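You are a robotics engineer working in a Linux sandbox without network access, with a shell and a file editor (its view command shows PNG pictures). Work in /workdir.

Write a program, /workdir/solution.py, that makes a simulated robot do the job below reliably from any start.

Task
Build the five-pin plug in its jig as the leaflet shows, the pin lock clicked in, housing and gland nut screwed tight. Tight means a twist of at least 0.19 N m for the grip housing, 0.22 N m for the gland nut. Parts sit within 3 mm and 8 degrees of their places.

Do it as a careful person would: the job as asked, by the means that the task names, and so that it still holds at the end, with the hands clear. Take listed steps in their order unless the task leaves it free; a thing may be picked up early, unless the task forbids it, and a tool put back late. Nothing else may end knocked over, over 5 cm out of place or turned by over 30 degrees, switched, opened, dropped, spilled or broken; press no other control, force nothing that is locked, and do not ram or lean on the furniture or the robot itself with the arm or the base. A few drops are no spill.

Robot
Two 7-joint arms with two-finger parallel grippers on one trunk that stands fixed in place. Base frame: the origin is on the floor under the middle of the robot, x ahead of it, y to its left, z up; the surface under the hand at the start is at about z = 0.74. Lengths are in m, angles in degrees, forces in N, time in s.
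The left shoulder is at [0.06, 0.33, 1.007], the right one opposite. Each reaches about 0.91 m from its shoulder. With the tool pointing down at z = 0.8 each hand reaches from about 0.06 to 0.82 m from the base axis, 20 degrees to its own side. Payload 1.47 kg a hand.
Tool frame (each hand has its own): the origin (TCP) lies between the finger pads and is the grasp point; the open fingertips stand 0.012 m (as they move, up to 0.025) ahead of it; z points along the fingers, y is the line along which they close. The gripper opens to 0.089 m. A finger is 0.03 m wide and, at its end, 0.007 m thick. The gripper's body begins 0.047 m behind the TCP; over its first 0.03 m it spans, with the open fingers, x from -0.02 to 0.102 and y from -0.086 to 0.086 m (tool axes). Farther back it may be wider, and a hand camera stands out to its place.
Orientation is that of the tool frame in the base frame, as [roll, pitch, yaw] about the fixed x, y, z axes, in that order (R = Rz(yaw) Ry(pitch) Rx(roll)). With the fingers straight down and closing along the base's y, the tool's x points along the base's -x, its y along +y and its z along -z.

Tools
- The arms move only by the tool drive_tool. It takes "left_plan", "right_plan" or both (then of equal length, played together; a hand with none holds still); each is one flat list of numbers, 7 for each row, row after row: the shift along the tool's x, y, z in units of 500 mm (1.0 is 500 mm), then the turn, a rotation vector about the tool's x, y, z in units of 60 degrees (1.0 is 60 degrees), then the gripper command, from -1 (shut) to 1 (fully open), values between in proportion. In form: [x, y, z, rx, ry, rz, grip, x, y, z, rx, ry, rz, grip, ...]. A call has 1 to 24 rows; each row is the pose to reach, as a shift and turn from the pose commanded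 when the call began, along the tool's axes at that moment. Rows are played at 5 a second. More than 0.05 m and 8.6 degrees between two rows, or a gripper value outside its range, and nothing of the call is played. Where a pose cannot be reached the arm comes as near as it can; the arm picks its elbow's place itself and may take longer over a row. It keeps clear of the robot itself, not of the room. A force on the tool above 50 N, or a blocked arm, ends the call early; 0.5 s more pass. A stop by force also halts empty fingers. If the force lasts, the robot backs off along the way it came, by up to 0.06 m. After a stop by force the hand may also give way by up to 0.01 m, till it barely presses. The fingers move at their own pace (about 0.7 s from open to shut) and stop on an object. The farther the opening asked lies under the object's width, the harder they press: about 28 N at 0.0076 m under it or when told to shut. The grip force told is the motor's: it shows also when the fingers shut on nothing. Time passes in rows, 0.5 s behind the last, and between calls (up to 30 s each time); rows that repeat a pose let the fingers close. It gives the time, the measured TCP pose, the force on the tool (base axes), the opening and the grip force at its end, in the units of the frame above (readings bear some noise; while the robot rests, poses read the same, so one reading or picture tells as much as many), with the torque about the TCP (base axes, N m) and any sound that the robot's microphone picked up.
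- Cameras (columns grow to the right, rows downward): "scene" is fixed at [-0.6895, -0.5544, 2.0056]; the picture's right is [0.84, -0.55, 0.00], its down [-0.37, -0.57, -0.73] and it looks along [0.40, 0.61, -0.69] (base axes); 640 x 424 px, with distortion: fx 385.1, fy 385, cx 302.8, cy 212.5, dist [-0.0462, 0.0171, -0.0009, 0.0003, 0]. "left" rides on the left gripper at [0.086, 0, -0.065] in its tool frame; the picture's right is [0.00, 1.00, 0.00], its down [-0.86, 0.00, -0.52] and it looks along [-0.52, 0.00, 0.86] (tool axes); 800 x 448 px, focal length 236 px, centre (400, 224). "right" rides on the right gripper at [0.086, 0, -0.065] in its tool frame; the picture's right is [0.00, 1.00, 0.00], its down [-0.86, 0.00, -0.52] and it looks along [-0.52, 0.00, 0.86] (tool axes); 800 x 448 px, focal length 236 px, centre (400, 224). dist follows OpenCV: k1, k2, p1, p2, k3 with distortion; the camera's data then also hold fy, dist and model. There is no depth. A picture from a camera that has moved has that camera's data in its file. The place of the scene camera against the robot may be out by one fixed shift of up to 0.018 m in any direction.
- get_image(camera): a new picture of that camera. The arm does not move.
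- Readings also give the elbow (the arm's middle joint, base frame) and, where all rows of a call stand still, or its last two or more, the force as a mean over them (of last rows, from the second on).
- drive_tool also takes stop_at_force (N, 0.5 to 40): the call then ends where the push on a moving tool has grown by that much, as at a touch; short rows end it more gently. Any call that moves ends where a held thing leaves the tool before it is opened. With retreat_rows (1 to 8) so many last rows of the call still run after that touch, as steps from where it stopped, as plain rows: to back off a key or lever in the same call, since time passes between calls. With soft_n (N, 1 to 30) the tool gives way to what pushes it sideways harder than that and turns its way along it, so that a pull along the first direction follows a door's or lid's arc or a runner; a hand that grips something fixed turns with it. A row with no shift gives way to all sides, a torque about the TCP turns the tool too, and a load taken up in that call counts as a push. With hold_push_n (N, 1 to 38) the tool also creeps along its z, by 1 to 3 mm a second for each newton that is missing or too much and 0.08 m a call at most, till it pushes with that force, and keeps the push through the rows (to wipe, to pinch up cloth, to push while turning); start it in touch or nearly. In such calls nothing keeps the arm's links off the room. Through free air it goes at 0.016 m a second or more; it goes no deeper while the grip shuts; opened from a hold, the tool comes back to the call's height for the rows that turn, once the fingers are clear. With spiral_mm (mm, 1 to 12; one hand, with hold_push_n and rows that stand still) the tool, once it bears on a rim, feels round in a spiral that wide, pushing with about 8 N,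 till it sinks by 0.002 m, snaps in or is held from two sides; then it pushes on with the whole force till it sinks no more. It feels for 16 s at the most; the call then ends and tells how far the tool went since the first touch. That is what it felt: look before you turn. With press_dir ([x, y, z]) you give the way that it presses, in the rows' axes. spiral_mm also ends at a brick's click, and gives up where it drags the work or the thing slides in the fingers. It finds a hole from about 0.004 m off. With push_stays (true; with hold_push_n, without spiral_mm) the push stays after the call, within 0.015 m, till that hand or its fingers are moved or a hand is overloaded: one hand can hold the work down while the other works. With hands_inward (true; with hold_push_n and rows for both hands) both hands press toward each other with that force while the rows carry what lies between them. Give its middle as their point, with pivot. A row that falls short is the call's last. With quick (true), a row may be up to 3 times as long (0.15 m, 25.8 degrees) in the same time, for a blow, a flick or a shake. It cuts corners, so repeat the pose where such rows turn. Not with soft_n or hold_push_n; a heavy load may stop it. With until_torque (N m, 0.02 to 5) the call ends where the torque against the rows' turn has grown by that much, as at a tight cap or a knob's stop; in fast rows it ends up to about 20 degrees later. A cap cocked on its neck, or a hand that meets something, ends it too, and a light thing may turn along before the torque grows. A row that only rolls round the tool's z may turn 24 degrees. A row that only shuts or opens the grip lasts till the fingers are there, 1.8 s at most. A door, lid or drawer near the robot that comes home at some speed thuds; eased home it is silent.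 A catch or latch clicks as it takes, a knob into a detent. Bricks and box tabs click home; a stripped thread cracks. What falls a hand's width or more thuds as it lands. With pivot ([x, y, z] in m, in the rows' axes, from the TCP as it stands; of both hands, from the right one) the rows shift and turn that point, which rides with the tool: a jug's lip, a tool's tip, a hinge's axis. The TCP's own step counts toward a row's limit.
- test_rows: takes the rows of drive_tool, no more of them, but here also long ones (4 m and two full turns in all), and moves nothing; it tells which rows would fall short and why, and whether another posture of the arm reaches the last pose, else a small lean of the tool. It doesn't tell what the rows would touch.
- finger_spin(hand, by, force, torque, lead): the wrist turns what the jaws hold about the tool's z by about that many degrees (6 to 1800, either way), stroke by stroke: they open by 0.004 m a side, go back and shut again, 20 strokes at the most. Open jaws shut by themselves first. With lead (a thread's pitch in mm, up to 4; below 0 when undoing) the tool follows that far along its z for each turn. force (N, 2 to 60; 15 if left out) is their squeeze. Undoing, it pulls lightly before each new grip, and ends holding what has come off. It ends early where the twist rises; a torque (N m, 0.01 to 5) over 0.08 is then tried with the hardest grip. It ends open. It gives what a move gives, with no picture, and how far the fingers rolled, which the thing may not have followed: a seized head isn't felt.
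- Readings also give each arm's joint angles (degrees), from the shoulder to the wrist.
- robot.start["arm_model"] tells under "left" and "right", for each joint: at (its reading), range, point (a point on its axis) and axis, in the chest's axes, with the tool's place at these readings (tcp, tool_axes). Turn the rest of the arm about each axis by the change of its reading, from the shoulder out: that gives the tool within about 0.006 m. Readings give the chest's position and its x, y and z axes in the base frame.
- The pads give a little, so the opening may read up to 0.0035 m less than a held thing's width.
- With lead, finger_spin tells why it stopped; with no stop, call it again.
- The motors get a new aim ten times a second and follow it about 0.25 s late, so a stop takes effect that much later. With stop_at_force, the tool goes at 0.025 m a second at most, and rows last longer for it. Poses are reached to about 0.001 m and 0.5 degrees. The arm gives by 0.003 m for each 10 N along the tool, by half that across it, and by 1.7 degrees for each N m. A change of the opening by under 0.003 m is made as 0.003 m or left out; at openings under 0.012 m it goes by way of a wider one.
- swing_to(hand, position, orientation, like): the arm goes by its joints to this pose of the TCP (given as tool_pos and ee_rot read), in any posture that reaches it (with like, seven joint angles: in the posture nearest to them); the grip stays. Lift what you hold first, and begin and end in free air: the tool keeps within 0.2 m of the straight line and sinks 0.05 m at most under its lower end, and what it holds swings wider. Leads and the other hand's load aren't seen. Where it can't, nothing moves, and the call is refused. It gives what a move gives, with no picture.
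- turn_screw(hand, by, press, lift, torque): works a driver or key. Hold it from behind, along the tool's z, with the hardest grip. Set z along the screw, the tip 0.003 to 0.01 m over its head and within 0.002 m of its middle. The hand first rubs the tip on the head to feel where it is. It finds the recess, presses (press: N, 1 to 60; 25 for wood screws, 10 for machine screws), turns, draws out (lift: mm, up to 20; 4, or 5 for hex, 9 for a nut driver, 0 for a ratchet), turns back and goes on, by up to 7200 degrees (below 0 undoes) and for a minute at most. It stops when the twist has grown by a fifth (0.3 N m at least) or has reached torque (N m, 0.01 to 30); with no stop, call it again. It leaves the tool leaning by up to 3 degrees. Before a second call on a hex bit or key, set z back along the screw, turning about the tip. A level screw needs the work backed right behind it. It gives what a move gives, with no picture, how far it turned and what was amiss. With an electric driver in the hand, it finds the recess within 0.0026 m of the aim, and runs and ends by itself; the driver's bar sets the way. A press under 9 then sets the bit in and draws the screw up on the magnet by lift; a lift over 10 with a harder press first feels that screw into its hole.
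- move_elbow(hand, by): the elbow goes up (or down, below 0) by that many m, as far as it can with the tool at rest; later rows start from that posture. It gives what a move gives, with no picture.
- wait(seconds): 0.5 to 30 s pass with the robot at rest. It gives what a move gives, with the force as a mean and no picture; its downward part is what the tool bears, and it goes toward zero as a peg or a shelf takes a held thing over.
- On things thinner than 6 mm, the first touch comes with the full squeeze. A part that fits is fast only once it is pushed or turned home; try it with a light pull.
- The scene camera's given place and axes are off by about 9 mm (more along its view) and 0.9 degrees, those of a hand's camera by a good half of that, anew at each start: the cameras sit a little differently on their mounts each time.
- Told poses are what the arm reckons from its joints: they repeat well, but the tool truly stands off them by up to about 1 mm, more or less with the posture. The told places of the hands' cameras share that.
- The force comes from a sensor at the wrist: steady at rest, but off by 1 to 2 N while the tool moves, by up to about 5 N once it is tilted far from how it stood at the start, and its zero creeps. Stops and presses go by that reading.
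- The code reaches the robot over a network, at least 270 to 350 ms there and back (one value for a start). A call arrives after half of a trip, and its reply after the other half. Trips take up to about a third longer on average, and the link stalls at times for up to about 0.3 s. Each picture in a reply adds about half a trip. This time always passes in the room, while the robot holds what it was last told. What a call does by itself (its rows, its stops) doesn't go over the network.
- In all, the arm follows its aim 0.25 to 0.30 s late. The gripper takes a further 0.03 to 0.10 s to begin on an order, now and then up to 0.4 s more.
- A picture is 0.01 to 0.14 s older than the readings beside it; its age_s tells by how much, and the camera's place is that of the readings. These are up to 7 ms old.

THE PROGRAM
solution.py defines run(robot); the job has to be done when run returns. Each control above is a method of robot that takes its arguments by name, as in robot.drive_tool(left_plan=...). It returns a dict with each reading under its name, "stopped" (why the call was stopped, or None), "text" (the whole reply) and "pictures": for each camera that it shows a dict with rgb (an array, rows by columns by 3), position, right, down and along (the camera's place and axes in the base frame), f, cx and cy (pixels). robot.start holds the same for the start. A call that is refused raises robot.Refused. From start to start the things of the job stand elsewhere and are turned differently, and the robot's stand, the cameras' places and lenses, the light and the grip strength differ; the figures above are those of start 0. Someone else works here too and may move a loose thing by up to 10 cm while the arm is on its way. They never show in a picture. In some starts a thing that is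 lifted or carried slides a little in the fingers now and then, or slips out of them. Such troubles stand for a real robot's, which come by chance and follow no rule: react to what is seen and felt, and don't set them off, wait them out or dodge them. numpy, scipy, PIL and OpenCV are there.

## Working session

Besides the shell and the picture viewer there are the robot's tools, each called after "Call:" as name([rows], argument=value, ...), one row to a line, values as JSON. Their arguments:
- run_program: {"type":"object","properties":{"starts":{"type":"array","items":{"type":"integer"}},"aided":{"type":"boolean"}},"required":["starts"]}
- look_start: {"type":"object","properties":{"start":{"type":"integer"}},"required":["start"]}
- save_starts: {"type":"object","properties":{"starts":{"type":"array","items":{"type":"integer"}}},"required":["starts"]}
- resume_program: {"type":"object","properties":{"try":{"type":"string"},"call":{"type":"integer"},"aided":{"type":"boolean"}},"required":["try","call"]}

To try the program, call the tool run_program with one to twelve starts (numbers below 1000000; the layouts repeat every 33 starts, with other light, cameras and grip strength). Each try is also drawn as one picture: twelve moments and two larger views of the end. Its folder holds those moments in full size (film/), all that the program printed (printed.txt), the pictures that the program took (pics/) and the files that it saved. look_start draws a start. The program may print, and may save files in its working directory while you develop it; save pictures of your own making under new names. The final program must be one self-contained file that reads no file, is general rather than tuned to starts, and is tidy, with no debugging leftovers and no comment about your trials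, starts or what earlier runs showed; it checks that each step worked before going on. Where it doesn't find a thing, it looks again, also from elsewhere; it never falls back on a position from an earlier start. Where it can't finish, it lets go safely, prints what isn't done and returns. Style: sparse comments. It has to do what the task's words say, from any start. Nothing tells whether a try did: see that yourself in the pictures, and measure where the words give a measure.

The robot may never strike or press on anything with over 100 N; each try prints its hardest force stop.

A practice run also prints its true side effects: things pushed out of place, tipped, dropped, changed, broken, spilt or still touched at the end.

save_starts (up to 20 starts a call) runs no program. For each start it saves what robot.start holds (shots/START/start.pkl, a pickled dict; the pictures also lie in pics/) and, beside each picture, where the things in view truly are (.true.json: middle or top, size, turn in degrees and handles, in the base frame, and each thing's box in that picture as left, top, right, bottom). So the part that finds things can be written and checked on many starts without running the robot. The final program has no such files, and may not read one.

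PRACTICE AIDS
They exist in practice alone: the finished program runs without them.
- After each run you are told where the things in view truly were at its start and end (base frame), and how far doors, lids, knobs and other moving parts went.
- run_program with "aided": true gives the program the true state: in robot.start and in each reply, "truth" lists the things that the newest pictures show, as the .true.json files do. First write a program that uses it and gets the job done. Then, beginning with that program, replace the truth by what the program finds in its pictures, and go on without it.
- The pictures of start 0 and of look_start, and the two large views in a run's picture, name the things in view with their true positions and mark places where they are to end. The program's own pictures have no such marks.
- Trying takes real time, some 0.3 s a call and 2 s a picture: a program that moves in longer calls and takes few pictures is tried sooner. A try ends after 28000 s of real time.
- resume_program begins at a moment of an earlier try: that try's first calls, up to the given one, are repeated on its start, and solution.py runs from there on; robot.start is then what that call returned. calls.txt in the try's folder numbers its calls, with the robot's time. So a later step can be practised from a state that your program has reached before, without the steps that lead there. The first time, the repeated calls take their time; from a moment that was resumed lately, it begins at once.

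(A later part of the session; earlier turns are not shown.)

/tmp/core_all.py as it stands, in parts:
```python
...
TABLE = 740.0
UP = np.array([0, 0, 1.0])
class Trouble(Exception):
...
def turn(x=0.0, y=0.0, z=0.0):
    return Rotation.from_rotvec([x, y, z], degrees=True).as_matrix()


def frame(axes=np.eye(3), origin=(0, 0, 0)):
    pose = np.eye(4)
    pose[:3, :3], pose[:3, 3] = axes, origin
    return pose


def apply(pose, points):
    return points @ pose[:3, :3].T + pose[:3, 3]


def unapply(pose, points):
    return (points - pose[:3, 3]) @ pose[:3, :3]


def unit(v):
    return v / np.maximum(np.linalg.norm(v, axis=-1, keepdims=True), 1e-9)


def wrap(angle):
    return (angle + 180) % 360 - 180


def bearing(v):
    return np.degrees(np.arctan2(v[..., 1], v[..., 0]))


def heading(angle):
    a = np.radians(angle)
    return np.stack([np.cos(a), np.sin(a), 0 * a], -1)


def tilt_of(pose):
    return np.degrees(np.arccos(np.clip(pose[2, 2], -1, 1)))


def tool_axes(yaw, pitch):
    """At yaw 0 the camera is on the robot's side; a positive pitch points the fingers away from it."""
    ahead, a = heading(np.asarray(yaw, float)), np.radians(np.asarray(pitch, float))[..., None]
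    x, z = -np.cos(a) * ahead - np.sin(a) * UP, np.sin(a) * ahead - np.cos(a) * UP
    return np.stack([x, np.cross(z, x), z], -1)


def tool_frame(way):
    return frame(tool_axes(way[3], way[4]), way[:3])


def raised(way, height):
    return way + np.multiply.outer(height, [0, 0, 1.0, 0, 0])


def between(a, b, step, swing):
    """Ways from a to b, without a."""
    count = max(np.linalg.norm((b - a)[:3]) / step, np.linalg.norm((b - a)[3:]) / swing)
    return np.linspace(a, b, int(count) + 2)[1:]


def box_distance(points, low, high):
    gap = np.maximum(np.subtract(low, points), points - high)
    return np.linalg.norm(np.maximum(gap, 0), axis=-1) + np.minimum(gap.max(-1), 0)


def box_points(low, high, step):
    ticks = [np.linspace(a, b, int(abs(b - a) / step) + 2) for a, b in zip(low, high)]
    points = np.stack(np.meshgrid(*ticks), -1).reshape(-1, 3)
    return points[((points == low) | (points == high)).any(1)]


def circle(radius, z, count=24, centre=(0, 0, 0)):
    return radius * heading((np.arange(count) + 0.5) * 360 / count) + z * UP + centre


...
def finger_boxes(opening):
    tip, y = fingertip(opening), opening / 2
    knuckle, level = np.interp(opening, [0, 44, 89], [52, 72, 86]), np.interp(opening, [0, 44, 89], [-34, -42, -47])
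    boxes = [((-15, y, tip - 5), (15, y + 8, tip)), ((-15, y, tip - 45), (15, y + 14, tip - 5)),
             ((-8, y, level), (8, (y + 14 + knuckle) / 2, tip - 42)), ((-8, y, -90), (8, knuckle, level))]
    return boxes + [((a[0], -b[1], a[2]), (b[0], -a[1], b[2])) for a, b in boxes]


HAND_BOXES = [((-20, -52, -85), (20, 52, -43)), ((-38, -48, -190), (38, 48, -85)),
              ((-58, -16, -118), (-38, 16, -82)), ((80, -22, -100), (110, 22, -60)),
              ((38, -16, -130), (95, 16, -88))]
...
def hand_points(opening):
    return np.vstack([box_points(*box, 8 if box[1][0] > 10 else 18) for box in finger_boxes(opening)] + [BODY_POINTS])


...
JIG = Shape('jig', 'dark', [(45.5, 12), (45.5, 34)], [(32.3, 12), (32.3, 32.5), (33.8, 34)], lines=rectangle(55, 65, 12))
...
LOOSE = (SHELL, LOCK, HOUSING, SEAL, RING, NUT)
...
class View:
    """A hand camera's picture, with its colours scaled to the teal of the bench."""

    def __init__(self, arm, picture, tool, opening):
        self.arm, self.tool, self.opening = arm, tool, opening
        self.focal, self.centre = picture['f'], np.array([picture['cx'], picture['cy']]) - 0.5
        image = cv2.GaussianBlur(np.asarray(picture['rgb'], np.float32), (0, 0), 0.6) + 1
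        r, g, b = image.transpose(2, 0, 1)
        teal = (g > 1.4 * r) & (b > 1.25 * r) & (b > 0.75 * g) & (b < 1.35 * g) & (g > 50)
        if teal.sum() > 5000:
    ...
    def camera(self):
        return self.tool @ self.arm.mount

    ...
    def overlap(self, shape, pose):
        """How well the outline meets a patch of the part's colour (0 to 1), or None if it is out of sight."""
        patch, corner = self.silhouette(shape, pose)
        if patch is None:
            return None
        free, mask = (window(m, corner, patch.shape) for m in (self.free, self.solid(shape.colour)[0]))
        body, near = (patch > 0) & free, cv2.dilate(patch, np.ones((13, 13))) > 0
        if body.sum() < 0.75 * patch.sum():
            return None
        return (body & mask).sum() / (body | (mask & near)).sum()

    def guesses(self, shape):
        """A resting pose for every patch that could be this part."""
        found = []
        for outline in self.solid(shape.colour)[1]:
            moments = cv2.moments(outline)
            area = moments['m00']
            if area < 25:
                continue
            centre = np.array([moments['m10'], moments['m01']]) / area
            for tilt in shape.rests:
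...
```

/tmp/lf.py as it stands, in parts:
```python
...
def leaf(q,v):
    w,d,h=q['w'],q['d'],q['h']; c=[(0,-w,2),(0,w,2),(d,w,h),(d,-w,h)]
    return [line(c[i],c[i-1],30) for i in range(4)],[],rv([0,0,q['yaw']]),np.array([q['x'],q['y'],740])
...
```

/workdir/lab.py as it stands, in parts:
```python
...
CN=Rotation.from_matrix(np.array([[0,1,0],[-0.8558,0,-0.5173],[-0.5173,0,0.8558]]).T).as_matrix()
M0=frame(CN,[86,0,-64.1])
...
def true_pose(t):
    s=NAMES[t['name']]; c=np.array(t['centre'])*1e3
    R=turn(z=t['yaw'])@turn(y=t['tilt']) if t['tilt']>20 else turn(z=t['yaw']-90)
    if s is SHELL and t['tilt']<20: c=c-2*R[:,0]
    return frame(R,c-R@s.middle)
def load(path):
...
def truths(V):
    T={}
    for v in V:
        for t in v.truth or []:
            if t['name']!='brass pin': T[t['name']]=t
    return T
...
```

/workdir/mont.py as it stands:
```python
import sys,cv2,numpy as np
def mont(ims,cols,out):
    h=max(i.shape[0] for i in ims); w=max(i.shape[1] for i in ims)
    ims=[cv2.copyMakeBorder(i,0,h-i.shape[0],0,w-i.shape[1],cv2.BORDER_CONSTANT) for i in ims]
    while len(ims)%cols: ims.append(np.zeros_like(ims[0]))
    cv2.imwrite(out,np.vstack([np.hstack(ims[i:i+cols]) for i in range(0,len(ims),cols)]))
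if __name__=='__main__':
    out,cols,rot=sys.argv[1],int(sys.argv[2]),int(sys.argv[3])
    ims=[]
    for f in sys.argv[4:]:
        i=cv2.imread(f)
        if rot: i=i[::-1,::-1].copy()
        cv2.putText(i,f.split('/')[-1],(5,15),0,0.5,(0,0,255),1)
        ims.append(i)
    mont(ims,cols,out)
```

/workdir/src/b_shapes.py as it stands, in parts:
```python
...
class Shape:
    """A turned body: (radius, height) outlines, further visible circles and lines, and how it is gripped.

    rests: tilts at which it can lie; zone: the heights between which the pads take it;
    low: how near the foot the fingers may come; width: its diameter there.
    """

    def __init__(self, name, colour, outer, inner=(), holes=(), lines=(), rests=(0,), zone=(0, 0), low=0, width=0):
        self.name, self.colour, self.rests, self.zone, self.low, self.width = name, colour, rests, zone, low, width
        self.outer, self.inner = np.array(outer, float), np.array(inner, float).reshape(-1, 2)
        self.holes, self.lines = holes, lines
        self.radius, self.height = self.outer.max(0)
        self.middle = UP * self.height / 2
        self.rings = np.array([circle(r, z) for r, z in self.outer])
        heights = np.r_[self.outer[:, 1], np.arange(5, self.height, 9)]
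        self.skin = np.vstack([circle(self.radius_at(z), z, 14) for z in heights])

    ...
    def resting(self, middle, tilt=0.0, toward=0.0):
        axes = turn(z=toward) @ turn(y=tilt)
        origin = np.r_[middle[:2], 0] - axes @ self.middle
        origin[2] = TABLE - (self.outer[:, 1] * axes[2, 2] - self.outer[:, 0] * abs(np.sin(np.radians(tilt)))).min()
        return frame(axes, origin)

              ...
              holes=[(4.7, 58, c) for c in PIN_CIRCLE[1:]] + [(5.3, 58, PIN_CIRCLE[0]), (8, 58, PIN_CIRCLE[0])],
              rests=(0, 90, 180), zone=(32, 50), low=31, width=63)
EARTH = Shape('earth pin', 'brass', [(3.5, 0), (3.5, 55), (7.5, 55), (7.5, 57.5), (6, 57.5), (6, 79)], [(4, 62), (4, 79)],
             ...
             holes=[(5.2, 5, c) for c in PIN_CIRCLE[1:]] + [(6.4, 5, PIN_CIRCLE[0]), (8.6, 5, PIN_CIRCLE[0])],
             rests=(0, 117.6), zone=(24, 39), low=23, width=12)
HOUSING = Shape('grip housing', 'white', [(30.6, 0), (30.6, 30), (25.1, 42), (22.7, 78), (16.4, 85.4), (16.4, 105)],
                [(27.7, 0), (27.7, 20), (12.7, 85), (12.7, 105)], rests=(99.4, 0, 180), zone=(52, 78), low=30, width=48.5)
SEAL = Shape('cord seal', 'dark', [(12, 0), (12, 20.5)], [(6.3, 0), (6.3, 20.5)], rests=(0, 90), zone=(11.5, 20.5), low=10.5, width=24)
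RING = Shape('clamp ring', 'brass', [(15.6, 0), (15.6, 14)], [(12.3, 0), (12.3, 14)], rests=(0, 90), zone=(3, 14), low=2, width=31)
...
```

View /workdir/v/m.png

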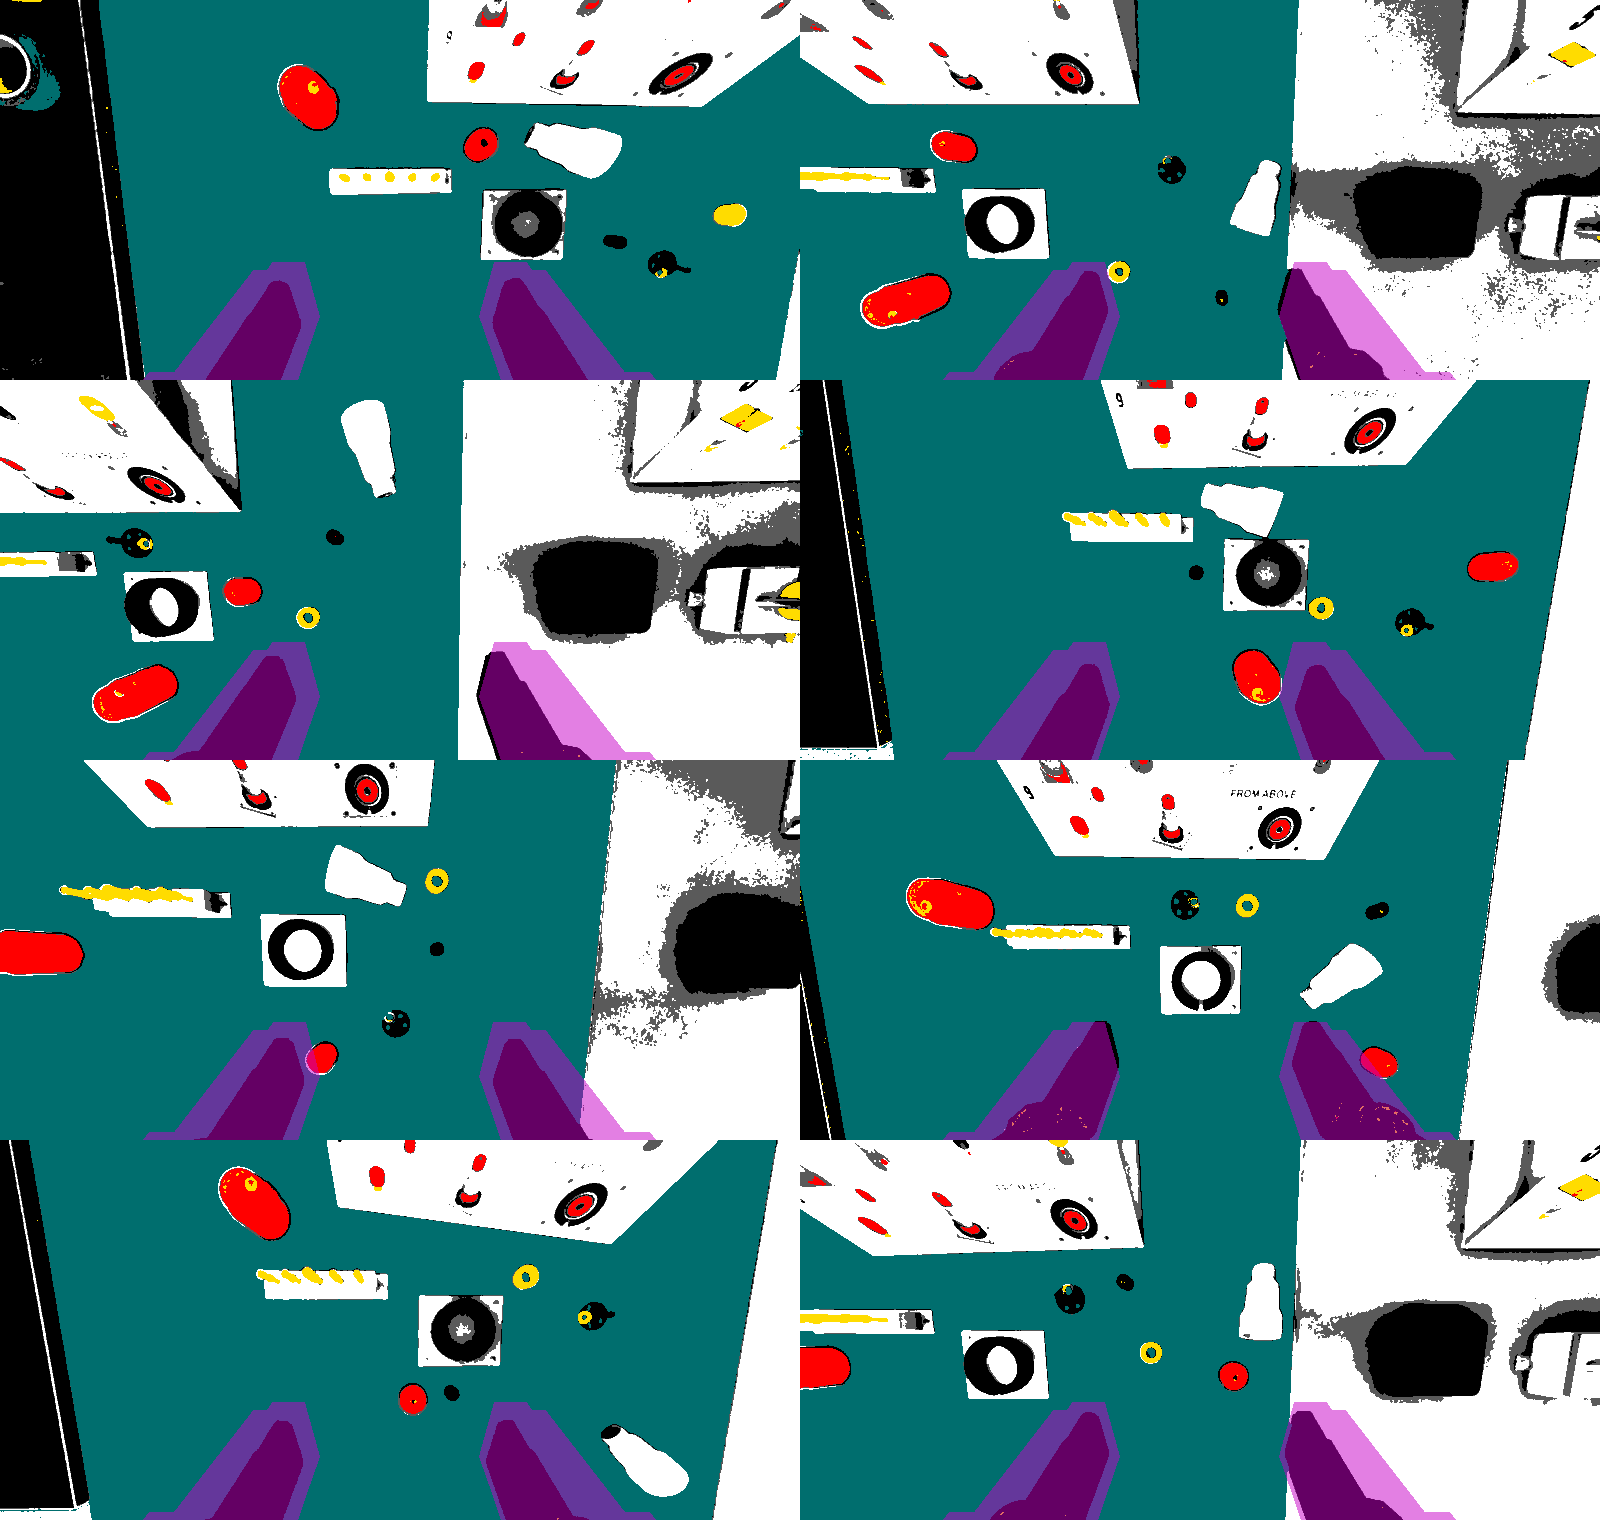

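```bash
cd /workdir/src; cat > c_vision.py <<'EOF'


# ---------------------------------------------------------------- seeing

class View:
    """A hand camera's picture, with its colours scaled to the teal of the bench."""

    def __init__(self, arm, picture, tool, opening):
        self.arm, self.tool, self.opening = arm, tool, opening
        self.focal, self.centre = picture['f'], np.array([picture['cx'], picture['cy']]) - 0.5
        image = cv2.GaussianBlur(np.asarray(picture['rgb'], np.float32), (0, 0), 0.6) + 1
        r, g, b = image.transpose(2, 0, 1)
        teal = (g > 1.4 * r) & (b > 1.25 * r) & (b > 0.75 * g) & (b < 1.35 * g) & (g > 50)
        if teal.sum() > 5000:
            arm.gain = np.float32([60, 135, 130]) / np.median(image[teal], axis=0)
        self.image = image * arm.gain
        r, g, b = self.image.transpose(2, 0, 1)
        self.teal = (r < 0.6 * g) & (b > 0.78 * g)
        self.green = (r < 0.62 * g) & (b < 0.74 * g) & (g > 45)
        red = (r > 1.3 * g) & (b > 0.62 * g)
        brass = (b < 0.72 * g) & ~red
        plain = ~(self.teal | red | brass)
        black = ((g < 42) & ~red) | self.green
        self.masks = {'red': [red], 'brass': [brass], 'white': [plain & (g > 100), plain & (g > 145)],
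                      'dark': [black | (plain & (g < 95) & (r < 1.1 * g)), black | (plain & (g < 68) & (r < 1.1 * g))]}
        self.renew()

    def renew(self):
        self.camera, self.solids = self.tool @ self.arm.mount, {}
        hand = np.zeros(self.teal.shape, np.uint8)
        for low, high in finger_boxes(self.opening) + HAND_BOXES[:1]:
            corners = self.project(apply(self.tool, box_points(np.add(low, -1), np.add(high, 1), 500)))
            cv2.fillConvexPoly(hand, cv2.convexHull(corners.astype(np.int32)), 1)
        self.free = hand == 0

    def project(self, points):
        q = unapply(self.camera, points)
        return q[..., :2] / np.maximum(q[..., 2:], 5) * self.focal + self.centre

    def on_level(self, pixel, z):
        ray = self.camera[:3, :3] @ np.r_[(pixel - self.centre) / self.focal, 1]
        return self.camera[:3, 3] + ray * (z - self.camera[2, 3]) / min(ray[2], -0.05)

    def sample(self, mask, points):
        """What a mask says where these points appear; false outside the picture."""
        u, v = np.moveaxis(np.round(self.project(points)).astype(int), -1, 0)
        inside = (u >= 3) & (u < mask.shape[1] - 3) & (v >= 3) & (v < mask.shape[0] - 3)
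        return mask[v * inside, u * inside] & inside

    def patches(self, colour):
        """The masks of a colour, tidied and with their holes filled, each with its outlines."""
        if colour not in self.solids:
            self.solids[colour] = []
            for mask in self.masks[colour]:
                mask = (mask & self.free).astype(np.uint8)
                if colour != 'brass':
                    mask = cv2.morphologyEx(mask, cv2.MORPH_OPEN, np.ones((3, 3)))
                mask = cv2.morphologyEx(mask, cv2.MORPH_CLOSE, np.ones((3, 3)))
                outlines = cv2.findContours(mask, cv2.RETR_EXTERNAL, cv2.CHAIN_APPROX_NONE)[0]
                cv2.drawContours(mask, outlines, -1, 1, -1)
                self.solids[colour].append((mask > 0, outlines))
        return self.solids[colour]

    def silhouette(self, shape, pose):
        rings = self.project(apply(pose, shape.rings))
        low, high = rings.min((0, 1)), rings.max((0, 1))
        if max(high - low) > 400 or min(high) < 0 or (low > self.free.shape[::-1]).any():
            return None, None
        corner = low.astype(int) - 20
        patch = np.zeros((high.astype(int) + 20 - corner)[::-1], np.uint8)
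        rings = np.round((rings - corner) * 8).astype(np.int32)
        for i in range(len(rings) - 1):
            cv2.fillConvexPoly(patch, cv2.convexHull(rings[i:i + 2].reshape(-1, 2)), 1, shift=3)
        return patch, corner

    def overlap(self, shape, pose):
        """How well the outline meets a patch of the part's colour (0 to 1), or None if it is out of sight."""
        patch, corner = self.silhouette(shape, pose)
        if patch is None:
            return None
        body = (patch > 0) & window(self.free, corner, patch.shape)
        if body.sum() < 0.75 * patch.sum():
            return None
        near = cv2.distanceTransform(1 - patch, cv2.DIST_L2, 3) < 2 + 0.2 * np.sqrt(patch.sum())
        masks = [window(mask, corner, patch.shape) for mask, _ in self.patches(shape.colour)]
        return max((body & mask).sum() / (body | (mask & near)).sum() for mask in masks)

    def guesses(self, shape, near=None):
        """A resting pose for every patch that could be this part."""
        found = []
        for outline in itertools.chain(*(outlines for _, outlines in self.patches(shape.colour))):
            moments = cv2.moments(outline)
            area = moments['m00']
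            for tilt in shape.rests if area > 25 else ():
                level = apply(shape.resting([0, 0], tilt), shape.middle)[2]
                spot = self.on_level(np.array([moments['m10'], moments['m01']]) / area, level)
                if not on_bench(spot) or (near is not None and np.hypot(*(spot - near)[:2]) > 130):
                    continue
                patch, _ = self.silhouette(shape, shape.resting(spot, tilt))
                if patch is None or not 0.35 < area / patch.sum() < 2.2:
                    continue

                def match(toward):
                    pose = shape.resting(spot, tilt, toward)
                    patch, corner = self.silhouette(shape, pose)
                    if patch is not None:
                        pose[:3, 3] += spot - self.on_level(np.argwhere(patch).mean(0)[::-1] + corner, level)
                    return self.overlap(shape, pose) or 0, toward, pose

                best = max(map(match, range(0, 360, 20) if tilt % 180 else [0]), key=first)
                if tilt % 180 and best[0] > 0.3:
                    best = max(map(match, best[1] + np.arange(-12, 13, 4)), key=first)
                if best[0] > 0.45:
                    found.append(best[2])
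        return found

    def measure(self, shape, pose, reach, floor):
        """Points of the part, each with the nearest strong edge in the picture: its pixel, normal and strength."""
        points, along = shape.edges(unapply(pose, self.camera[:3, 3]), keyed=tilt_of(pose) < 45)
        keep = self.sample(self.free, apply(pose, points)) & (apply(pose, points)[:, 2] > floor)
        points, along = points[keep], along[keep]
        if len(points) == 0:
            return points, points[:, :2], points[:, :2], points[:, 0]
        pixels = self.project(apply(pose, points))
        tangent = unit(self.project(apply(pose, points + 0.1 * along)) - pixels)
        normal = tangent[:, ::-1] * [-1, 1]
        steps = np.arange(-reach - 1, reach + 1.01, 0.5)
        lines = pixels[:, None] + steps[:, None] * normal[:, None]
        profile = sum(cv2.remap(self.image, (lines + k * tangent[:, None]).astype(np.float32), None, cv2.INTER_CUBIC)
                      for k in (-1, 0, 1)) / 3
        slope = np.linalg.norm(profile[:, 2:] - profile[:, :-2], axis=2)
        before, here, after, steps = slope[:, :-2], slope[:, 1:-1], slope[:, 2:], steps[2:-2]
        score = here * ((here >= after) & (here > before)) * np.exp(-0.5 * (steps / reach) ** 2)
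        best = np.arange(len(points)), score.argmax(1)
        offset = steps[best[1]] + 0.25 * (before - after)[best] / np.minimum((before - 2 * here + after)[best], -1e-3)
        strength = here[best] * (score[best] > 0)
        return points, pixels + np.clip(offset, -reach, reach)[:, None] * normal, normal, strength


def first(row):
    return row[0]


def window(mask, corner, size):
    out = np.zeros(size, bool)
    (u, v), (u0, v0) = corner, np.maximum(corner, 0)
    part = mask[v0:max(v + size[0], 0), u0:max(u + size[1], 0)]
    out[v0 - v:v0 - v + part.shape[0], u0 - u:u0 - u + part.shape[1]] = part
    return out


def on_bench(point):
    return 220 < point[0] < 1000 and abs(point[1]) < 750


def locate(views, shape, near=None):
    """Resting poses of a part with their scores over all views, the best first."""
    ranked = []
    for pose in itertools.chain(*(view.guesses(shape, near) for view in views)):
        scores = sorted((s for s in (view.overlap(shape, pose) for view in views) if s is not None), reverse=True)
        ranked.append((0.5 * np.mean(scores) + 0.5 * np.mean(scores[:3]) - 0.1 / len(scores), pose))
    return sorted(ranked, key=first, reverse=True)


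ON_TABLE = (10, 10, 0.7, 0.5, 0.5, 10)
MOUNT_SPREAD = (5, 5, 5, 1, 1, 1)


def fit(views, shape, pose, spread=ON_TABLE, reaches=(4, 3, 2, 1.5), axes=np.eye(3), floor=0, seeds=None):
    """Moves a pose till its edges meet those in the pictures; gives it with the share of edges met.

    spread is how far it may be off along and about the axes. With seeds (a pose for each view)
    the camera's mount is solved for as well.
    """
    arm, pivot = views[0].arm, apply(pose, shape.middle)
    start, mount = pose, arm.mount
    prior = np.diag(1 / np.array(spread + (MOUNT_SPREAD if seeds else ()), float) ** 2)
    change = np.zeros(len(prior))
    for stage, reach in enumerate(reaches):
        edges = [view.measure(shape, seeds[i] if seeds and stage == 0 else pose, reach, floor) for i, view in enumerate(views)]
        for step in range(4):
            matrix, pull, met = prior.copy(), prior @ change, []
            for view, (points, pixels, normal, strength) in zip(views, edges):
                world = apply(pose, points)
                q = unapply(view.camera, world)
                error = ((view.project(world) - pixels) * normal).sum(1)
                slope = np.c_[normal, -(normal * q[:, :2]).sum(1) / q[:, 2]] * view.focal / q[:, 2:]
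                lever = slope @ view.camera[:3, :3].T
                rows = [lever @ axes, np.radians(np.cross(world - pivot, lever)) @ axes]
                rows = np.hstack(rows + ([-slope, -np.radians(np.cross(q, slope))] if seeds else []))
                scale = 20 if seeds and stage + step == 0 else max(0.35, reach / (3 + step))
                weight = np.clip(strength / 8 - 0.4, 0, 1) / (1 + (error / scale) ** 2) * 300 / max(len(points), 60)
                matrix += rows.T @ (rows * weight[:, None])
                pull += rows.T @ (error * weight)
                met.append((strength > 4) & (abs(error) < 0.8))
            change -= np.linalg.solve(matrix, pull)
            spin = turn(*axes @ change[3:6])
            pose = frame(spin, pivot - spin @ pivot + axes @ change[:3]) @ start
            if seeds:
                arm.mount = mount @ frame(turn(*change[9:]), change[6:9])
                for view in views:
                    view.camera = view.tool @ arm.mount
    met = np.concatenate(met)
    return pose, met.mean() if len(met) > 15 else 0.0


def key_turned(views, pose, height):
    """The pose turned about its axis so that x points at the green ring, and how green that is."""
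    angles = np.arange(0, 360, 2.0)
    rings = apply(pose, 15 * heading(angles)[:, None] + circle(7.2, height, 20))
    share = sum(view.sample(view.green, rings).mean(1) for view in views) / len(views)
    return pose @ frame(turn(z=bearing((share ** 4) @ heading(angles)))), share.max()


class BenchMap:
    """Where the bare teal top shows, seen from above."""
    CELL = 4.0

    def __init__(self, views):
        x, y = np.meshgrid(np.arange(220, 1060, self.CELL), np.arange(-760, 760, self.CELL), indexing='ij')
        self.grid = np.stack([x, y, np.full_like(x, TABLE)], -1)
        seen = sum(view.sample(view.free, self.grid).astype(float) for view in views)
        bare = sum(view.sample(view.free & view.teal, self.grid).astype(float) for view in views)
        self.bare = np.minimum(2 * bare / np.maximum(seen, 1), 1).astype(np.float32)
        self.seen = seen > 0

    def footprint(self, depth, width, open_back=False):
        """The pose of the best covered rectangle with bare top around it, and how well it stands out."""
        half = int(max(depth, width) / 2 / self.CELL) + 10
        offsets = np.stack(np.mgrid[-half:half + 1, -half:half + 1], -1) * self.CELL
        found = []
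        for angle in np.arange(-30, 31, 1.5):
            x, y = np.moveaxis(offsets @ turn(z=angle)[:2, :2], -1, 0)
            out = np.maximum(abs(x) - depth / 2, abs(y) - width / 2)
            inside, rim = (out <= 0) & (out > -24), (out > 0) & (out < 14)
            if open_back:
                rim &= x < depth / 2
            score = cv2.filter2D(self.bare, -1, (rim / rim.sum() - inside / inside.sum()).astype(np.float32))
            best = np.unravel_index(score.argmax(), score.shape)
            found.append((score[best], frame(turn(z=angle), self.grid[best])))
        return max(found, key=first)[::-1]
EOF
cd /workdir; cat >> lab.py <<'EOF'
def overlay(v,shape,pose,size=400,floor=0,margin=10,meas=False):
    P,px,n,s=v.measure(shape,pose,1.5,floor); uv=v.project(apply(pose,P))
    al=v.project(apply(pose,shape.rings)).reshape(-1,2); al=np.vstack([al,uv])
    lo,hi=al.min(0)-margin,al.max(0)+margin; c=(lo+hi)/2; k=size/max(hi-lo)
    A=np.array([[k,0,size/2-k*c[0]],[0,k,size/2-k*c[1]]])
    im=cv2.warpAffine(v.rgb[:,:,::-1].copy(),A,(size,size),flags=cv2.INTER_CUBIC); im=(255*(im/255.)**0.7).astype(np.uint8)
    e=((uv-px)*n).sum(1)
    for p,ok in zip(uv,(s>4)&(abs(e)<0.8)): cv2.circle(im,tuple(np.round((A@np.r_[p,1])*16).astype(int)),16,(255,80,0) if ok and shape.colour in('white','brass') else (0,255,255) if ok else (255,0,255),-1,cv2.LINE_AA,4)
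    return im[::-1,::-1].copy()
def calib(views,jig):
    seeds=[];use=[]
    for v in views:
        g=locate([v],JIG,jig[:3,3])
        if g and g[0][0]>0.5:
            p,q=fit([v],JIG,frame(jig[:3,:3],g[0][1][:3,3]),reaches=(6,4,3,2))
            if q>0.4: seeds.append(p); use.append(v)
    p,q=fit(use,JIG,jig,seeds=seeds,reaches=(2,2,1.5))
    return p,q,len(use)
EOF
python - <<'EOF'
from lab import *
for k in (3,9,10,15,24,27,28,29):
    V=load(f'runs/014_start{k}'); T=truths(V); t0=time.time()
    M=BenchMap(V); jig,js=M.footprint(110,130); leaf,ls=M.footprint(50,420,True); rack,rs=M.footprint(38,196)
    print(k,'jig',jig[:2,3],round(bearing(jig[:3,0]),1),round(js,2),'leaf',leaf[:2,3],round(bearing(leaf[:3,0]),1),round(ls,2),'rack',rack[:2,3],round(bearing(rack[:3,0]),1),round(rs,2),T['green-banded earth pin']['centre'],round(time.time()-t0,1))
    for h in ('left','right'):
        vs=[v for v in V if v.arm.side==h]; p,q,n=calib(vs,jig); d=np.linalg.inv(M0)@vs[0].arm.mount
        print('   ',h,p[:3,3],round(bearing(p[:3,0]),1),round(q,2),n,d[:3,3],Rotation.from_matrix(d[:3,:3]).as_rotvec(degrees=True))
    for v in V: v.renew()
    M=BenchMap(V); jig,js=M.footprint(110,130); leaf,ls=M.footprint(50,420,True); rack,rs=M.footprint(38,196)
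    print('  jig',jig[:2,3],round(bearing(jig[:3,0]),1),round(js,2),'leaf',leaf[:2,3],round(bearing(leaf[:3,0]),1),round(ls,2),'rack',rack[:2,3],round(bearing(rack[:3,0]),1),round(rs,2))
    o=[]
    for s in LOOSE:
        t0=time.time(); r=locate(V,s); tp=true_pose(T[s.name]); e=lambda p:np.linalg.norm(apply(p,s.middle)-apply(tp,s.middle))
        other=[x[0] for x in r if e(x[1])>30]
        o.append(f"{s.name.split()[-1]} {r[0][0]:.2f}/{other[0] if other else 0:.2f} e{e(r[0][1]):.0f} t{tilt_of(r[0][1]):.0f} {time.time()-t0:.1f}s")
    print('   ',' | '.join(o))
EOF
```

```text
3 jig [ 632. -100.] 3.0 0.83 leaf [ 844. -152.] -1.5 0.89 rack [700. 116.] 0.0 0.89 [0.7, 0.11, 0.785] 0.6
    left [630.43 -98.28 740.05] 0.1 0.84 4 [ 0.01 -0.62  2.28] [0.17 0.1  0.38]
    right [ 628.23 -100.48  740.03] 0.1 0.9 2 [-0.11 -1.06  1.44] [-0.06  0.23 -0.17]
  jig [ 632. -104.] 1.5 0.86 leaf [ 840. -156.] -1.5 0.91 rack [700. 112.] 0.0 0.92
    shell 0.88/0.00 e2 t0 0.1s | lock 0.78/0.60 e1 t0 0.4s | housing 0.85/0.62 e1 t99 0.6s | seal 0.74/0.56 e2 t90 0.4s | ring 0.92/0.35 e1 t0 0.1s | nut 0.90/0.51 e1 t0 0.1s
9 jig [628. -52.] -3.0 0.78 leaf [844. -56.] 0.0 0.95 rack [700. 156.] 0.0 0.88 [0.7, 0.16, 0.785] 0.6
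    left [628.03 -49.81 739.95] 0.1 0.86 4 [ 0.44  0.23 -2.36] [-0.08 -0.61 -0.1 ]
    right [627.44 -48.41 739.77] 0.0 0.87 3 [  0.9    1.05 -11.74] [-0.1   0.56 -0.07]
  jig [628. -52.] 3.0 0.83 leaf [844. -56.] 0.0 0.94 rack [700. 164.] 0.0 0.9
    shell 0.88/0.00 e3 t0 0.1s | lock 0.72/0.62 e3 t0 0.4s | housing 0.83/0.60 e4 t99 0.5s | seal 0.75/0.57 e4 t90 0.3s | ring 0.92/0.38 e2 t0 0.2s | nut 0.88/0.58 e2 t0 0.1s
10 jig [632.   8.] 3.0 0.85 leaf [804.  96.] -1.5 0.92 rack [704. 212.] 0.0 0.78 [0.7, 0.21, 0.785] 0.6
    left [631.26   2.37 739.8 ] 0.0 0.87 4 [ -1.05   0.97 -10.38] [-0.55  0.21 -0.01]
    right [630.01   7.42 739.98] 0.1 0.89 4 [-0.03 -0.39 -1.26] [-0.27 -0.05  0.81]
  jig [632.   4.] 0.0 0.84 leaf [808.  92.] 0.0 0.92 rack [704. 216.] 0.0 0.85
    shell 0.90/0.00 e3 t0 0.1s | lock 0.79/0.51 e7 t0 0.4s | housing 0.88/0.56 e8 t99 0.5s | seal 0.76/0.54 e7 t90 0.4s | ring 0.88/0.42 e7 t0 0.2s | nut 0.87/0.60 e6 t180 0.1s
15 jig [680.   0.] 0.0 0.8 leaf [868.   4.] 1.5 0.91 rack [752. 212.] 0.0 0.84 [0.75, 0.21, 0.785] 0.6
    left [677.18  -1.16 740.  ] -0.1 0.87 4 [-0.16 -0.89  0.41] [-0.34  0.01 -0.3 ]
    right [683.61  -2.39 739.99] -0.1 0.86 4 [-0.42  0.99 -0.1 ] [0.83 0.03 0.39]
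  jig [684.   0.] -3.0 0.76 leaf [876.   4.] 1.5 0.88 rack [756. 212.] 0.0 0.86
    shell 0.83/0.00 e4 t0 0.1s | lock 0.71/0.51 e3 t0 0.4s | housing 0.71/0.61 e3 t99 0.6s | seal 0.72/0.55 e3 t0 0.4s | ring 0.85/0.43 e3 t0 0.1s | nut 0.86/0.56 e4 t0 0.1s
24 jig [684.  44.] 0.0 0.79 leaf [892.  68.] 1.5 0.91 rack [756. 264.] 0.0 0.83 [0.75, 0.26, 0.785] 0.6
    left [680.89  44.02 740.05] 0.0 0.86 1 [ 0.   -1.01  2.25] [ 0.2   0.06 -0.02]
    right [679.48  48.24 740.01] -0.1 0.89 4 [ 0.83 -0.72  0.66] [-0.24 -0.05 -0.07]
  jig [684.  48.] 3.0 0.78 leaf [896.  68.] 1.5 0.91 rack [756. 264.] -3.0 0.82
    shell 0.88/0.53 e5 t0 0.1s | lock 0.68/0.51 e10 t0 0.4s | housing 0.86/0.60 e2 t99 0.5s | seal 0.70/0.59 e3 t90 0.4s | ring 0.77/0.37 e2 t0 0.1s | nut 0.86/0.58 e5 t180 0.1s
27 jig [632. 100.] 0.0 0.9 leaf [848. 116.] -1.5 0.92 rack [704. 312.] 0.0 0.85 [0.7, 0.31, 0.785] 0.6
    left [633.94  97.92 739.84] 0.0 0.88 3 [-0.54  1.21 -8.28] [-0.01  0.13 -0.2 ]
    right [629.35  97.23 739.95] -0.1 0.86 4 [-0.88 -1.19 -2.92] [0.05 0.09 0.12]
  jig [632. 100.] 3.0 0.83 leaf [852. 116.] -1.5 0.92 rack [704. 312.] 0.0 0.92
    shell 0.81/0.53 e3 t0 0.1s | lock 0.80/0.50 e5 t0 0.5s | housing 0.89/0.62 e5 t99 0.7s | seal 0.77/0.56 e6 t0 0.5s | ring 0.88/0.35 e6 t0 0.2s | nut 0.86/0.59 e5 t0 0.1s
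28 jig [684.   4.] 0.0 0.8 leaf [872. -20.] -7.5 0.89 rack [760. 216.] 0.0 0.86 [0.75, 0.21, 0.785] 0.6
    left [678.9    1.76 739.98] 0.1 0.86 4 [-0.53 -1.16 -0.86] [-0.39  0.4   0.12]
    right [687.32   1.77 740.03] -0.1 0.88 4 [-1.89  0.25  1.65] [ 0.49  0.4  -0.29]
  jig [688.   0.] 3.0 0.8 leaf [872. -24.] -7.5 0.91 rack [756. 216.] 0.0 0.83
    shell 0.84/0.00 e1 t0 0.1s | lock 0.76/0.50 e7 t0 0.6s | housing 0.87/0.60 e6 t99 0.7s | seal 0.76/0.57 e8 t0 0.6s | ring 0.86/0.37 e1 t0 0.1s | nut 0.83/0.00 e2 t0 0.1s
29 jig [632. -52.] 3.0 0.81 leaf [836. -64.] 1.5 0.92 rack [704. 164.] 0.0 0.82 [0.7, 0.16, 0.785] 0.6
    left [629.28 -51.02 740.05] -0.0 0.86 4 [ 0.29 -0.99  2.69] [-0.83  0.21 -0.16]
    right [628.91 -53.04 739.84] -0.0 0.85 3 [ 0.18  0.64 -7.22] [-0.17  0.48  0.11]
  jig [632. -56.] 0.0 0.85 leaf [832. -64.] 1.5 0.93 rack [700. 160.] 0.0 0.95
    shell 0.90/0.43 e1 t0 0.1s | lock 0.79/0.61 e1 t0 0.3s | housing 0.80/0.65 e1 t99 0.5s | seal 0.77/0.55 e3 t0 0.4s | ring 0.92/0.40 e2 t0 0.1s | nut 0.89/0.60 e3 t0 0.1s
```

```bash
cd /workdir/src; sed -i 's/^MOUNT_SPREAD = .*/MOUNT_SPREAD = (5, 5, 8, 1, 1, 1)/' c_vision.py
python - <<'EOF'
s=open('b_shapes.py').read()
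s=s.replace('''    rests: tilts at which it can lie; zone: the heights between which the pads take it;
    low: how near the foot the fingers may come; width: its diameter there.
''','''    rests: tilts at which it can lie; zone: the heights between which the pads take it;
    low: how near its foot the fingers may come when it is put into the plug.
''')
s=s.replace("zone=(0, 0), low=0, width=0):","zone=(0, 0), low=0):")
s=s.replace("self.name, self.colour, self.rests, self.zone, self.low, self.width = name, colour, rests, zone, low, width","self.name, self.colour, self.rests, self.zone, self.low = name, colour, rests, zone, low")
import re
s=re.sub(r", width=[0-9.]+\)",")",s)
s=s.replace("zone=(11.5, 20.5)","zone=(3, 20.5)").replace("zone=(24, 39)","zone=(14, 39)").replace("zone=(32, 50)","zone=(32, 49.5)")
s+='''

class Bench:
    """What the hands have to keep clear of."""

    def __init__(self, jig, rack, leaflet):
        self.jig, self.rack, self.leaflet = jig, rack, leaflet
        self.things = {}

    def clearance(self, ways, body, skip=None):
        """For each way, the least distance of the body's points from all but the table."""
        points = body @ tool_axes(ways[:, 3], ways[:, 4]).transpose(0, 2, 1) + ways[:, None, :3]
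        sheet = unapply(self.leaflet, points)
        face = sheet @ unit(np.array([-265.0, 0, 140]))
        gaps = np.maximum(box_distance(sheet, (0, -212, -50), (195, 212, 267)), face)
        blocks = [(self.jig, 90, lambda p: np.minimum(JIG.distance(p), box_distance(p, (-55, -65, 0), (55, 65, 12)))),
                  (self.rack, 105, lambda p: np.minimum(box_distance(p, (-14, -78, 0), (14, 78, 36)),
                                                        box_distance(p, (-20, -98, 0), (20, 98, 8))))]
        blocks += [(pose, np.hypot(shape.radius, shape.height), shape.distance)
                   for key, (shape, pose) in self.things.items() if key != skip]
        for pose, size, distance in blocks:
            near = ((points - pose[:3, 3]) ** 2).sum(-1) < (size + 25) ** 2
            gaps[near] = np.minimum(gaps[near], distance(unapply(pose, points[near])))
        return gaps.min(1), points[..., 2].min(1) - TABLE
'''
open('b_shapes.py','w').write(s)
EOF
cat > d_arm.py <<'EOF'


# ---------------------------------------------------------------- moving

class Link:
    """The robot and its latest readings."""

    def __init__(self, robot):
        self.robot, self.state = robot, robot.start

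    def call(self, control, **arguments):
        try:
            reply = getattr(self.robot, control)(**arguments)
        except self.robot.Refused as refusal:
            raise Trouble(f'{control} was refused: {refusal}')
        if 'left_tool_pos' in reply:
            self.state = reply
        return reply


class Arm:
    STRETCH = 644.0

    def __init__(self, link, side):
        self.link, self.side, self.sign = link, side, 1 if side == 'left' else -1
        start = link.robot.start
        self.shoulder = 1000 * (np.array(start['chest position']) + start['arm_model'][side]['point'][0])
        self.told_mount = frame(turn(y=-31.15) @ turn(z=90), (86, 0, -64.1))
        self.mount, self.offsets, self.gain = self.told_mount, [], np.ones(3, np.float32)
        self.asked, self.load, self.parked = 88.7, None, False
        self.level = TABLE

    def read(self, name):
        return np.array(self.link.state[f'{self.side}_{name}'], float)

    @property
    def opening(self):
        return 1000 * float(self.read('width'))

    @property
    def pose(self):
        return frame(Rotation.from_euler('xyz', self.read('ee_rot'), degrees=True).as_matrix(), 1000 * self.read('tool_pos'))

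    @property
    def way(self):
        pose = self.pose
        yaw = bearing(pose[:3, 1]) - 90
        way = np.r_[pose[:3, 3], yaw, np.degrees(np.arctan2(pose[:3, 2] @ heading(yaw), -pose[2, 2]))]
        way[3] += 360 * np.round((self.sign * self.read('joint angles')[6] - self.posture(way)[3]) / 360)
        return way

    def posture(self, ways):
        """With the elbow up: the shoulder-to-wrist distance and the angles of the three wrist joints."""
        axes = tool_axes(ways[..., 3], ways[..., 4])
        x, z = axes[..., 0], axes[..., 2]
        flange = ways[..., :3] - 247 * z - self.shoulder
        forearm = unit(flange)
        for _ in range(5):
            out = unit(forearm - (forearm * z).sum(-1, keepdims=True) * z)
            wrist = flange - 76 * out
            stretch = np.linalg.norm(wrist, axis=-1)
            inner = np.arccos(np.clip((stretch ** 2 + 351.2 ** 2 - 297.7 ** 2) / (702.4 * stretch), -1, 1))
            rise = (np.arcsin(wrist[..., 2] / stretch) - inner - np.radians(12.75))[..., None]
            forearm = np.cos(rise) * heading(bearing(wrist)) + np.sin(rise) * UP
        twist = np.degrees(np.arccos(np.clip((unit(np.cross(forearm, z)) * heading(bearing(wrist) + 90)).sum(-1), -1, 1)))
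        bend = np.degrees(np.arccos(np.clip((forearm * z).sum(-1), -1, 1)))
        roll = np.degrees(np.arctan2((np.cross(x, out) * z).sum(-1), (x * out).sum(-1)))
        plain = ways[..., 3] - bearing(wrist) + 180
        return stretch, twist, bend, plain + wrap(roll - plain)

    def unwound(self, ways):
        """The same poses, with the yaw at which the last joint is within half a turn."""
        return ways - np.multiply.outer(np.round(self.posture(ways)[3] / 360), [0, 0, 0, 360, 0])

    def strain(self, ways):
        """Grows toward 1 as the arm nears one of its limits."""
        stretch, twist, bend, roll = self.posture(ways)
        return np.max([1 + (stretch - self.STRETCH) / 25, 1 + (twist - 115) / 40, 1 + (20 - bend) / 15, 1 + (bend - 140) / 30,
                       1 + (abs(roll) - 167) / 20, 1 + (260 - stretch) / 50, 0 * roll], axis=0)

    def body(self):
        points = hand_points(self.opening)
        return points if self.load is None else np.vstack([points, apply(self.load[1], self.load[0].skin)])

    def rows(self, ways):
        back, rows = np.linalg.inv(self.pose), []
        for way in ways:
            step = back @ tool_frame(way)
            rows += [*step[:3, 3] / 500, *Rotation.from_matrix(step[:3, :3]).as_rotvec(degrees=True) / 60, self.asked / 44.35 - 1]
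        return {self.side + '_plan': [float(value) for value in rows]}

    def drive(self, plan, **options):
        """Plays rows; true if a touch or a twist ended them as asked."""
        reason = self.link.call('drive_tool', **plan, **options)['stopped'] or ''
        if self.load is not None and ('left the tool' in reason or not self.holds()):
            raise Trouble(f'the {self.load[0].name} slipped out of the fingers')
        if reason and not (options and 'asked' in reason):
            raise Trouble(f'the {self.side} hand was stopped: {reason}')
        return bool(reason)

    def stay(self, count, **options):
        return self.drive({self.side + '_plan': [0, 0, 0, 0, 0, 0, self.asked / 44.35 - 1] * count}, **options)

    def holds(self):
        return self.opening > 5 and self.read('grip_force') > 1.5

    def grip(self, opening):
        self.asked = float(np.clip(opening, 0, 88.7))
        self.stay(2)

    def release(self, opening):
        self.load = None
        self.grip(opening)

    def line(self, goal, step=35):
        ways = between(self.way, goal, step, 7.5)
        for part in np.array_split(ways, (len(ways) - 1) // 20 + 1):
            self.drive(self.rows(part))
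            if self.miss(part[-1]) > 30:
                raise Trouble(f'the {self.side} arm does not reach its goal')

    def miss(self, goal):
        error = self.way - goal
        return max(np.linalg.norm(error[:3]), 1.5 * abs(wrap(error[3:])).max())

    def go(self, goal, within=2.0, step=35):
        """A straight move, corrected till the tool is there."""
        for _ in range(4):
            if self.miss(goal) < within:
                return
            self.line(goal, step)
        if self.miss(goal) > within + 1.5:
            raise Trouble(f'the {self.side} arm does not reach its goal')

    def rise(self, height):
        self.go(raised(self.way, height), step=15)

    def feel(self, goal, force, step=3.0):
        """A slow straight move that ends at a touch; true if there was one."""
        ways = between(self.way, goal, step, 3)
        return any(self.drive(self.rows(part), stop_at_force=force) for part in np.array_split(ways, (len(ways) - 1) // 22 + 1))

    def route(self, goal, bench):
        """The shortest clear path to the goal by way of a few points above and behind its ends."""
        start, body = self.way, self.body()
        nodes = [start, goal]
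        for end, back, lift in itertools.product((start, goal), (0, 70, 170), (-40, 0, 30, 65, 110, 170)):
            inward = heading(bearing(self.shoulder - end[:3]))
            node = np.r_[end[:2] + back * inward[:2], max(start[2], goal[2]) + lift, end[3:]]
            nodes += [node] + ([node * [1, 1, 1, 1, 0]] if abs(end[4]) > 12 else [])
        nodes = np.array(nodes)
        gaps, heights = bench.clearance(nodes, body)
        margin, headroom = min(12, gaps[:2].min() - 1), min(20, heights[:2].min() - 1)
        strains = self.strain(nodes)
        usable = np.flatnonzero((gaps > margin) & (heights > headroom) & (strains <= 1))
        lengths = np.linalg.norm((nodes[:, None] - nodes) * [1, 1, 1, 0.6, 0.6], axis=-1)

        def clear(a, b):
            ways = between(nodes[a], nodes[b], 10, 5)
            if self.strain(ways).max() > max(1.1, strains[a] + 0.05):
                return False
            gap, height = bench.clearance(ways, body)
            away = np.minimum(*(np.hypot(*(ways - end)[:, :2].T) for end in (start, goal)))
            wanted = np.minimum(margin + away / 3, 12), np.minimum(headroom + away, 20 if self.load else 80)
            return (gap > wanted[0]).all() and (height > wanted[1]).all()

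        queue, done = [(0.0, 0.0, [0])], set()
        while queue:
            _, cost, path = heapq.heappop(queue)
            here = path[-1]
            if here in done or (len(path) > 1 and not clear(*path[-2:])):
                continue
            if here == 1:
                return nodes[path[1:]]
            done.add(here)
            for other in set(usable) - done:
                total = cost + lengths[here, other] + 25
                heapq.heappush(queue, (total + lengths[other, 1], total, path + [other]))
        raise Trouble(f'no clear path for the {self.side} hand')

    def travel(self, goal, bench, within=2.0):
        self.parked = False
        for way in self.route(goal, bench):
            self.go(way, 5.0)
        self.go(goal, within)

    def park(self, bench=None):
        """Out to the side, with the elbow up and the wrist unwound."""
        if self.parked:
            return
        way = self.unwound(np.array([360, 580.0 * self.sign, 1050, 180 + 40 * self.sign, 0]))
        if bench is not None:
            self.travel(way, bench, 5.0)
        if bench is None or abs(self.read('joint angles')[[2, 4]]).max() > 25:
            self.link.call('swing_to', hand=self.side, position=list(way[:3] / 1000), orientation=[180, 0, 40 * self.sign],
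                           like=[-40, 0, 0, 110, 0, 70, 0])
        self.parked = True

    def look(self):
        """A picture; the camera's told place gives the tool's pose more finely than the readings do."""
        picture = self.link.call('get_image', camera=self.side)['pictures'][self.side]
        axes = Rotation.from_matrix(np.array([picture['right'], picture['down'], picture['along']]).T).as_matrix()
        tool = frame(axes, 1000 * np.array(picture['position'])) @ np.linalg.inv(self.told_mount)
        self.offsets.append(self.pose[:3, 3] - tool[:3, 3])
        tool[:3, 3] += np.median(self.offsets[:12], axis=0)
        return View(self, picture, tool, self.opening)
EOF
cd /workdir; python - <<'EOF'
from lab import *
print(turn(y=-31.15) @ turn(z=90)); print(CN)
class R: pass
r=R(); r.start=pickle.load(open('shots/0/start.pkl','rb'))
L=Link(r); A={h:Arm(L,h) for h in('left','right')}
for h,w,q in (('right',[495.4,-214.8,765.2,-86,-60],[4,34,-15,121,70,75,-156]),('right',[500,-150,807,0,39.4],[30,11,-10,138,-117,13,-44]),('right',[810.8,-120,770.6,40,22],[27,70,-30,50,48,50,133]),('left',[700,309,838,-25,0],[3,40,-1,81,1,58,156]),('left',[600,359,1030,-180,-25],[-18,-5,14,121,5,39,-7]),('right',[399.6,60,771,-90,22],[59,37,-6,97,-10,64,-31]),('left',[602,-134.6,911.7,-90,0],[40,66,0,24,-1,89,131])):
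    w=A[h].unwound(np.array(w,float)); print(w,np.array(A[h].posture(w)),A[h].strain(w),q)
print(A['left'].way,A['right'].way, len(hand_points(40)))
EOF
```

```text
[[ 0.   -0.86 -0.52]
 [ 1.    0.    0.  ]
 [ 0.   -0.52  0.86]]
[[ 0.   -0.86 -0.52]
 [ 1.    0.    0.  ]
 [ 0.   -0.52  0.86]]
[ 495.4 -214.8  765.2  -86.   -60. ] [423.53  65.11  68.38 153.42] 0.32081197695383423 [4, 34, -15, 121, 70, 75, -156]
[ 500.  -150.   807.     0.    39.4] [339.39 121.92  15.14  54.26] 1.3242815344705794 [30, 11, -10, 138, -117, 13, -44]
[ 810.8 -120.   770.6 -320.    22. ] [ 626.01   14.54   41.46 -144.35] 0.28024501932679413 [27, 70, -30, 50, 48, 50, 133]
[700. 309. 838. -25.   0.] [569.72   0.    59.01 156.88] 0.49396717436966786 [3, 40, -1, 81, 1, 58, 156]
[ 600.  359. 1030. -180.  -25.] [425.9    2.35  38.88  -4.98] -0.0 [-18, -5, 14, 121, 5, 39, -7]
[399.6  60.  771.  -90.   22. ] [519.06  14.07  64.61  27.74] 0.0 [59, 37, -6, 97, -10, 64, -31]
[ 602.  -134.6  911.7  -90.     0. ] [655.69   0.    90.64 130.6 ] 1.4675408793207725 [40, 66, 0, 24, -1, 89, 131]
[ 340.7  615.7 1077.9    0.     0. ] [ 473.5 -201.   992.2   -0.1   -0. ] 638
```

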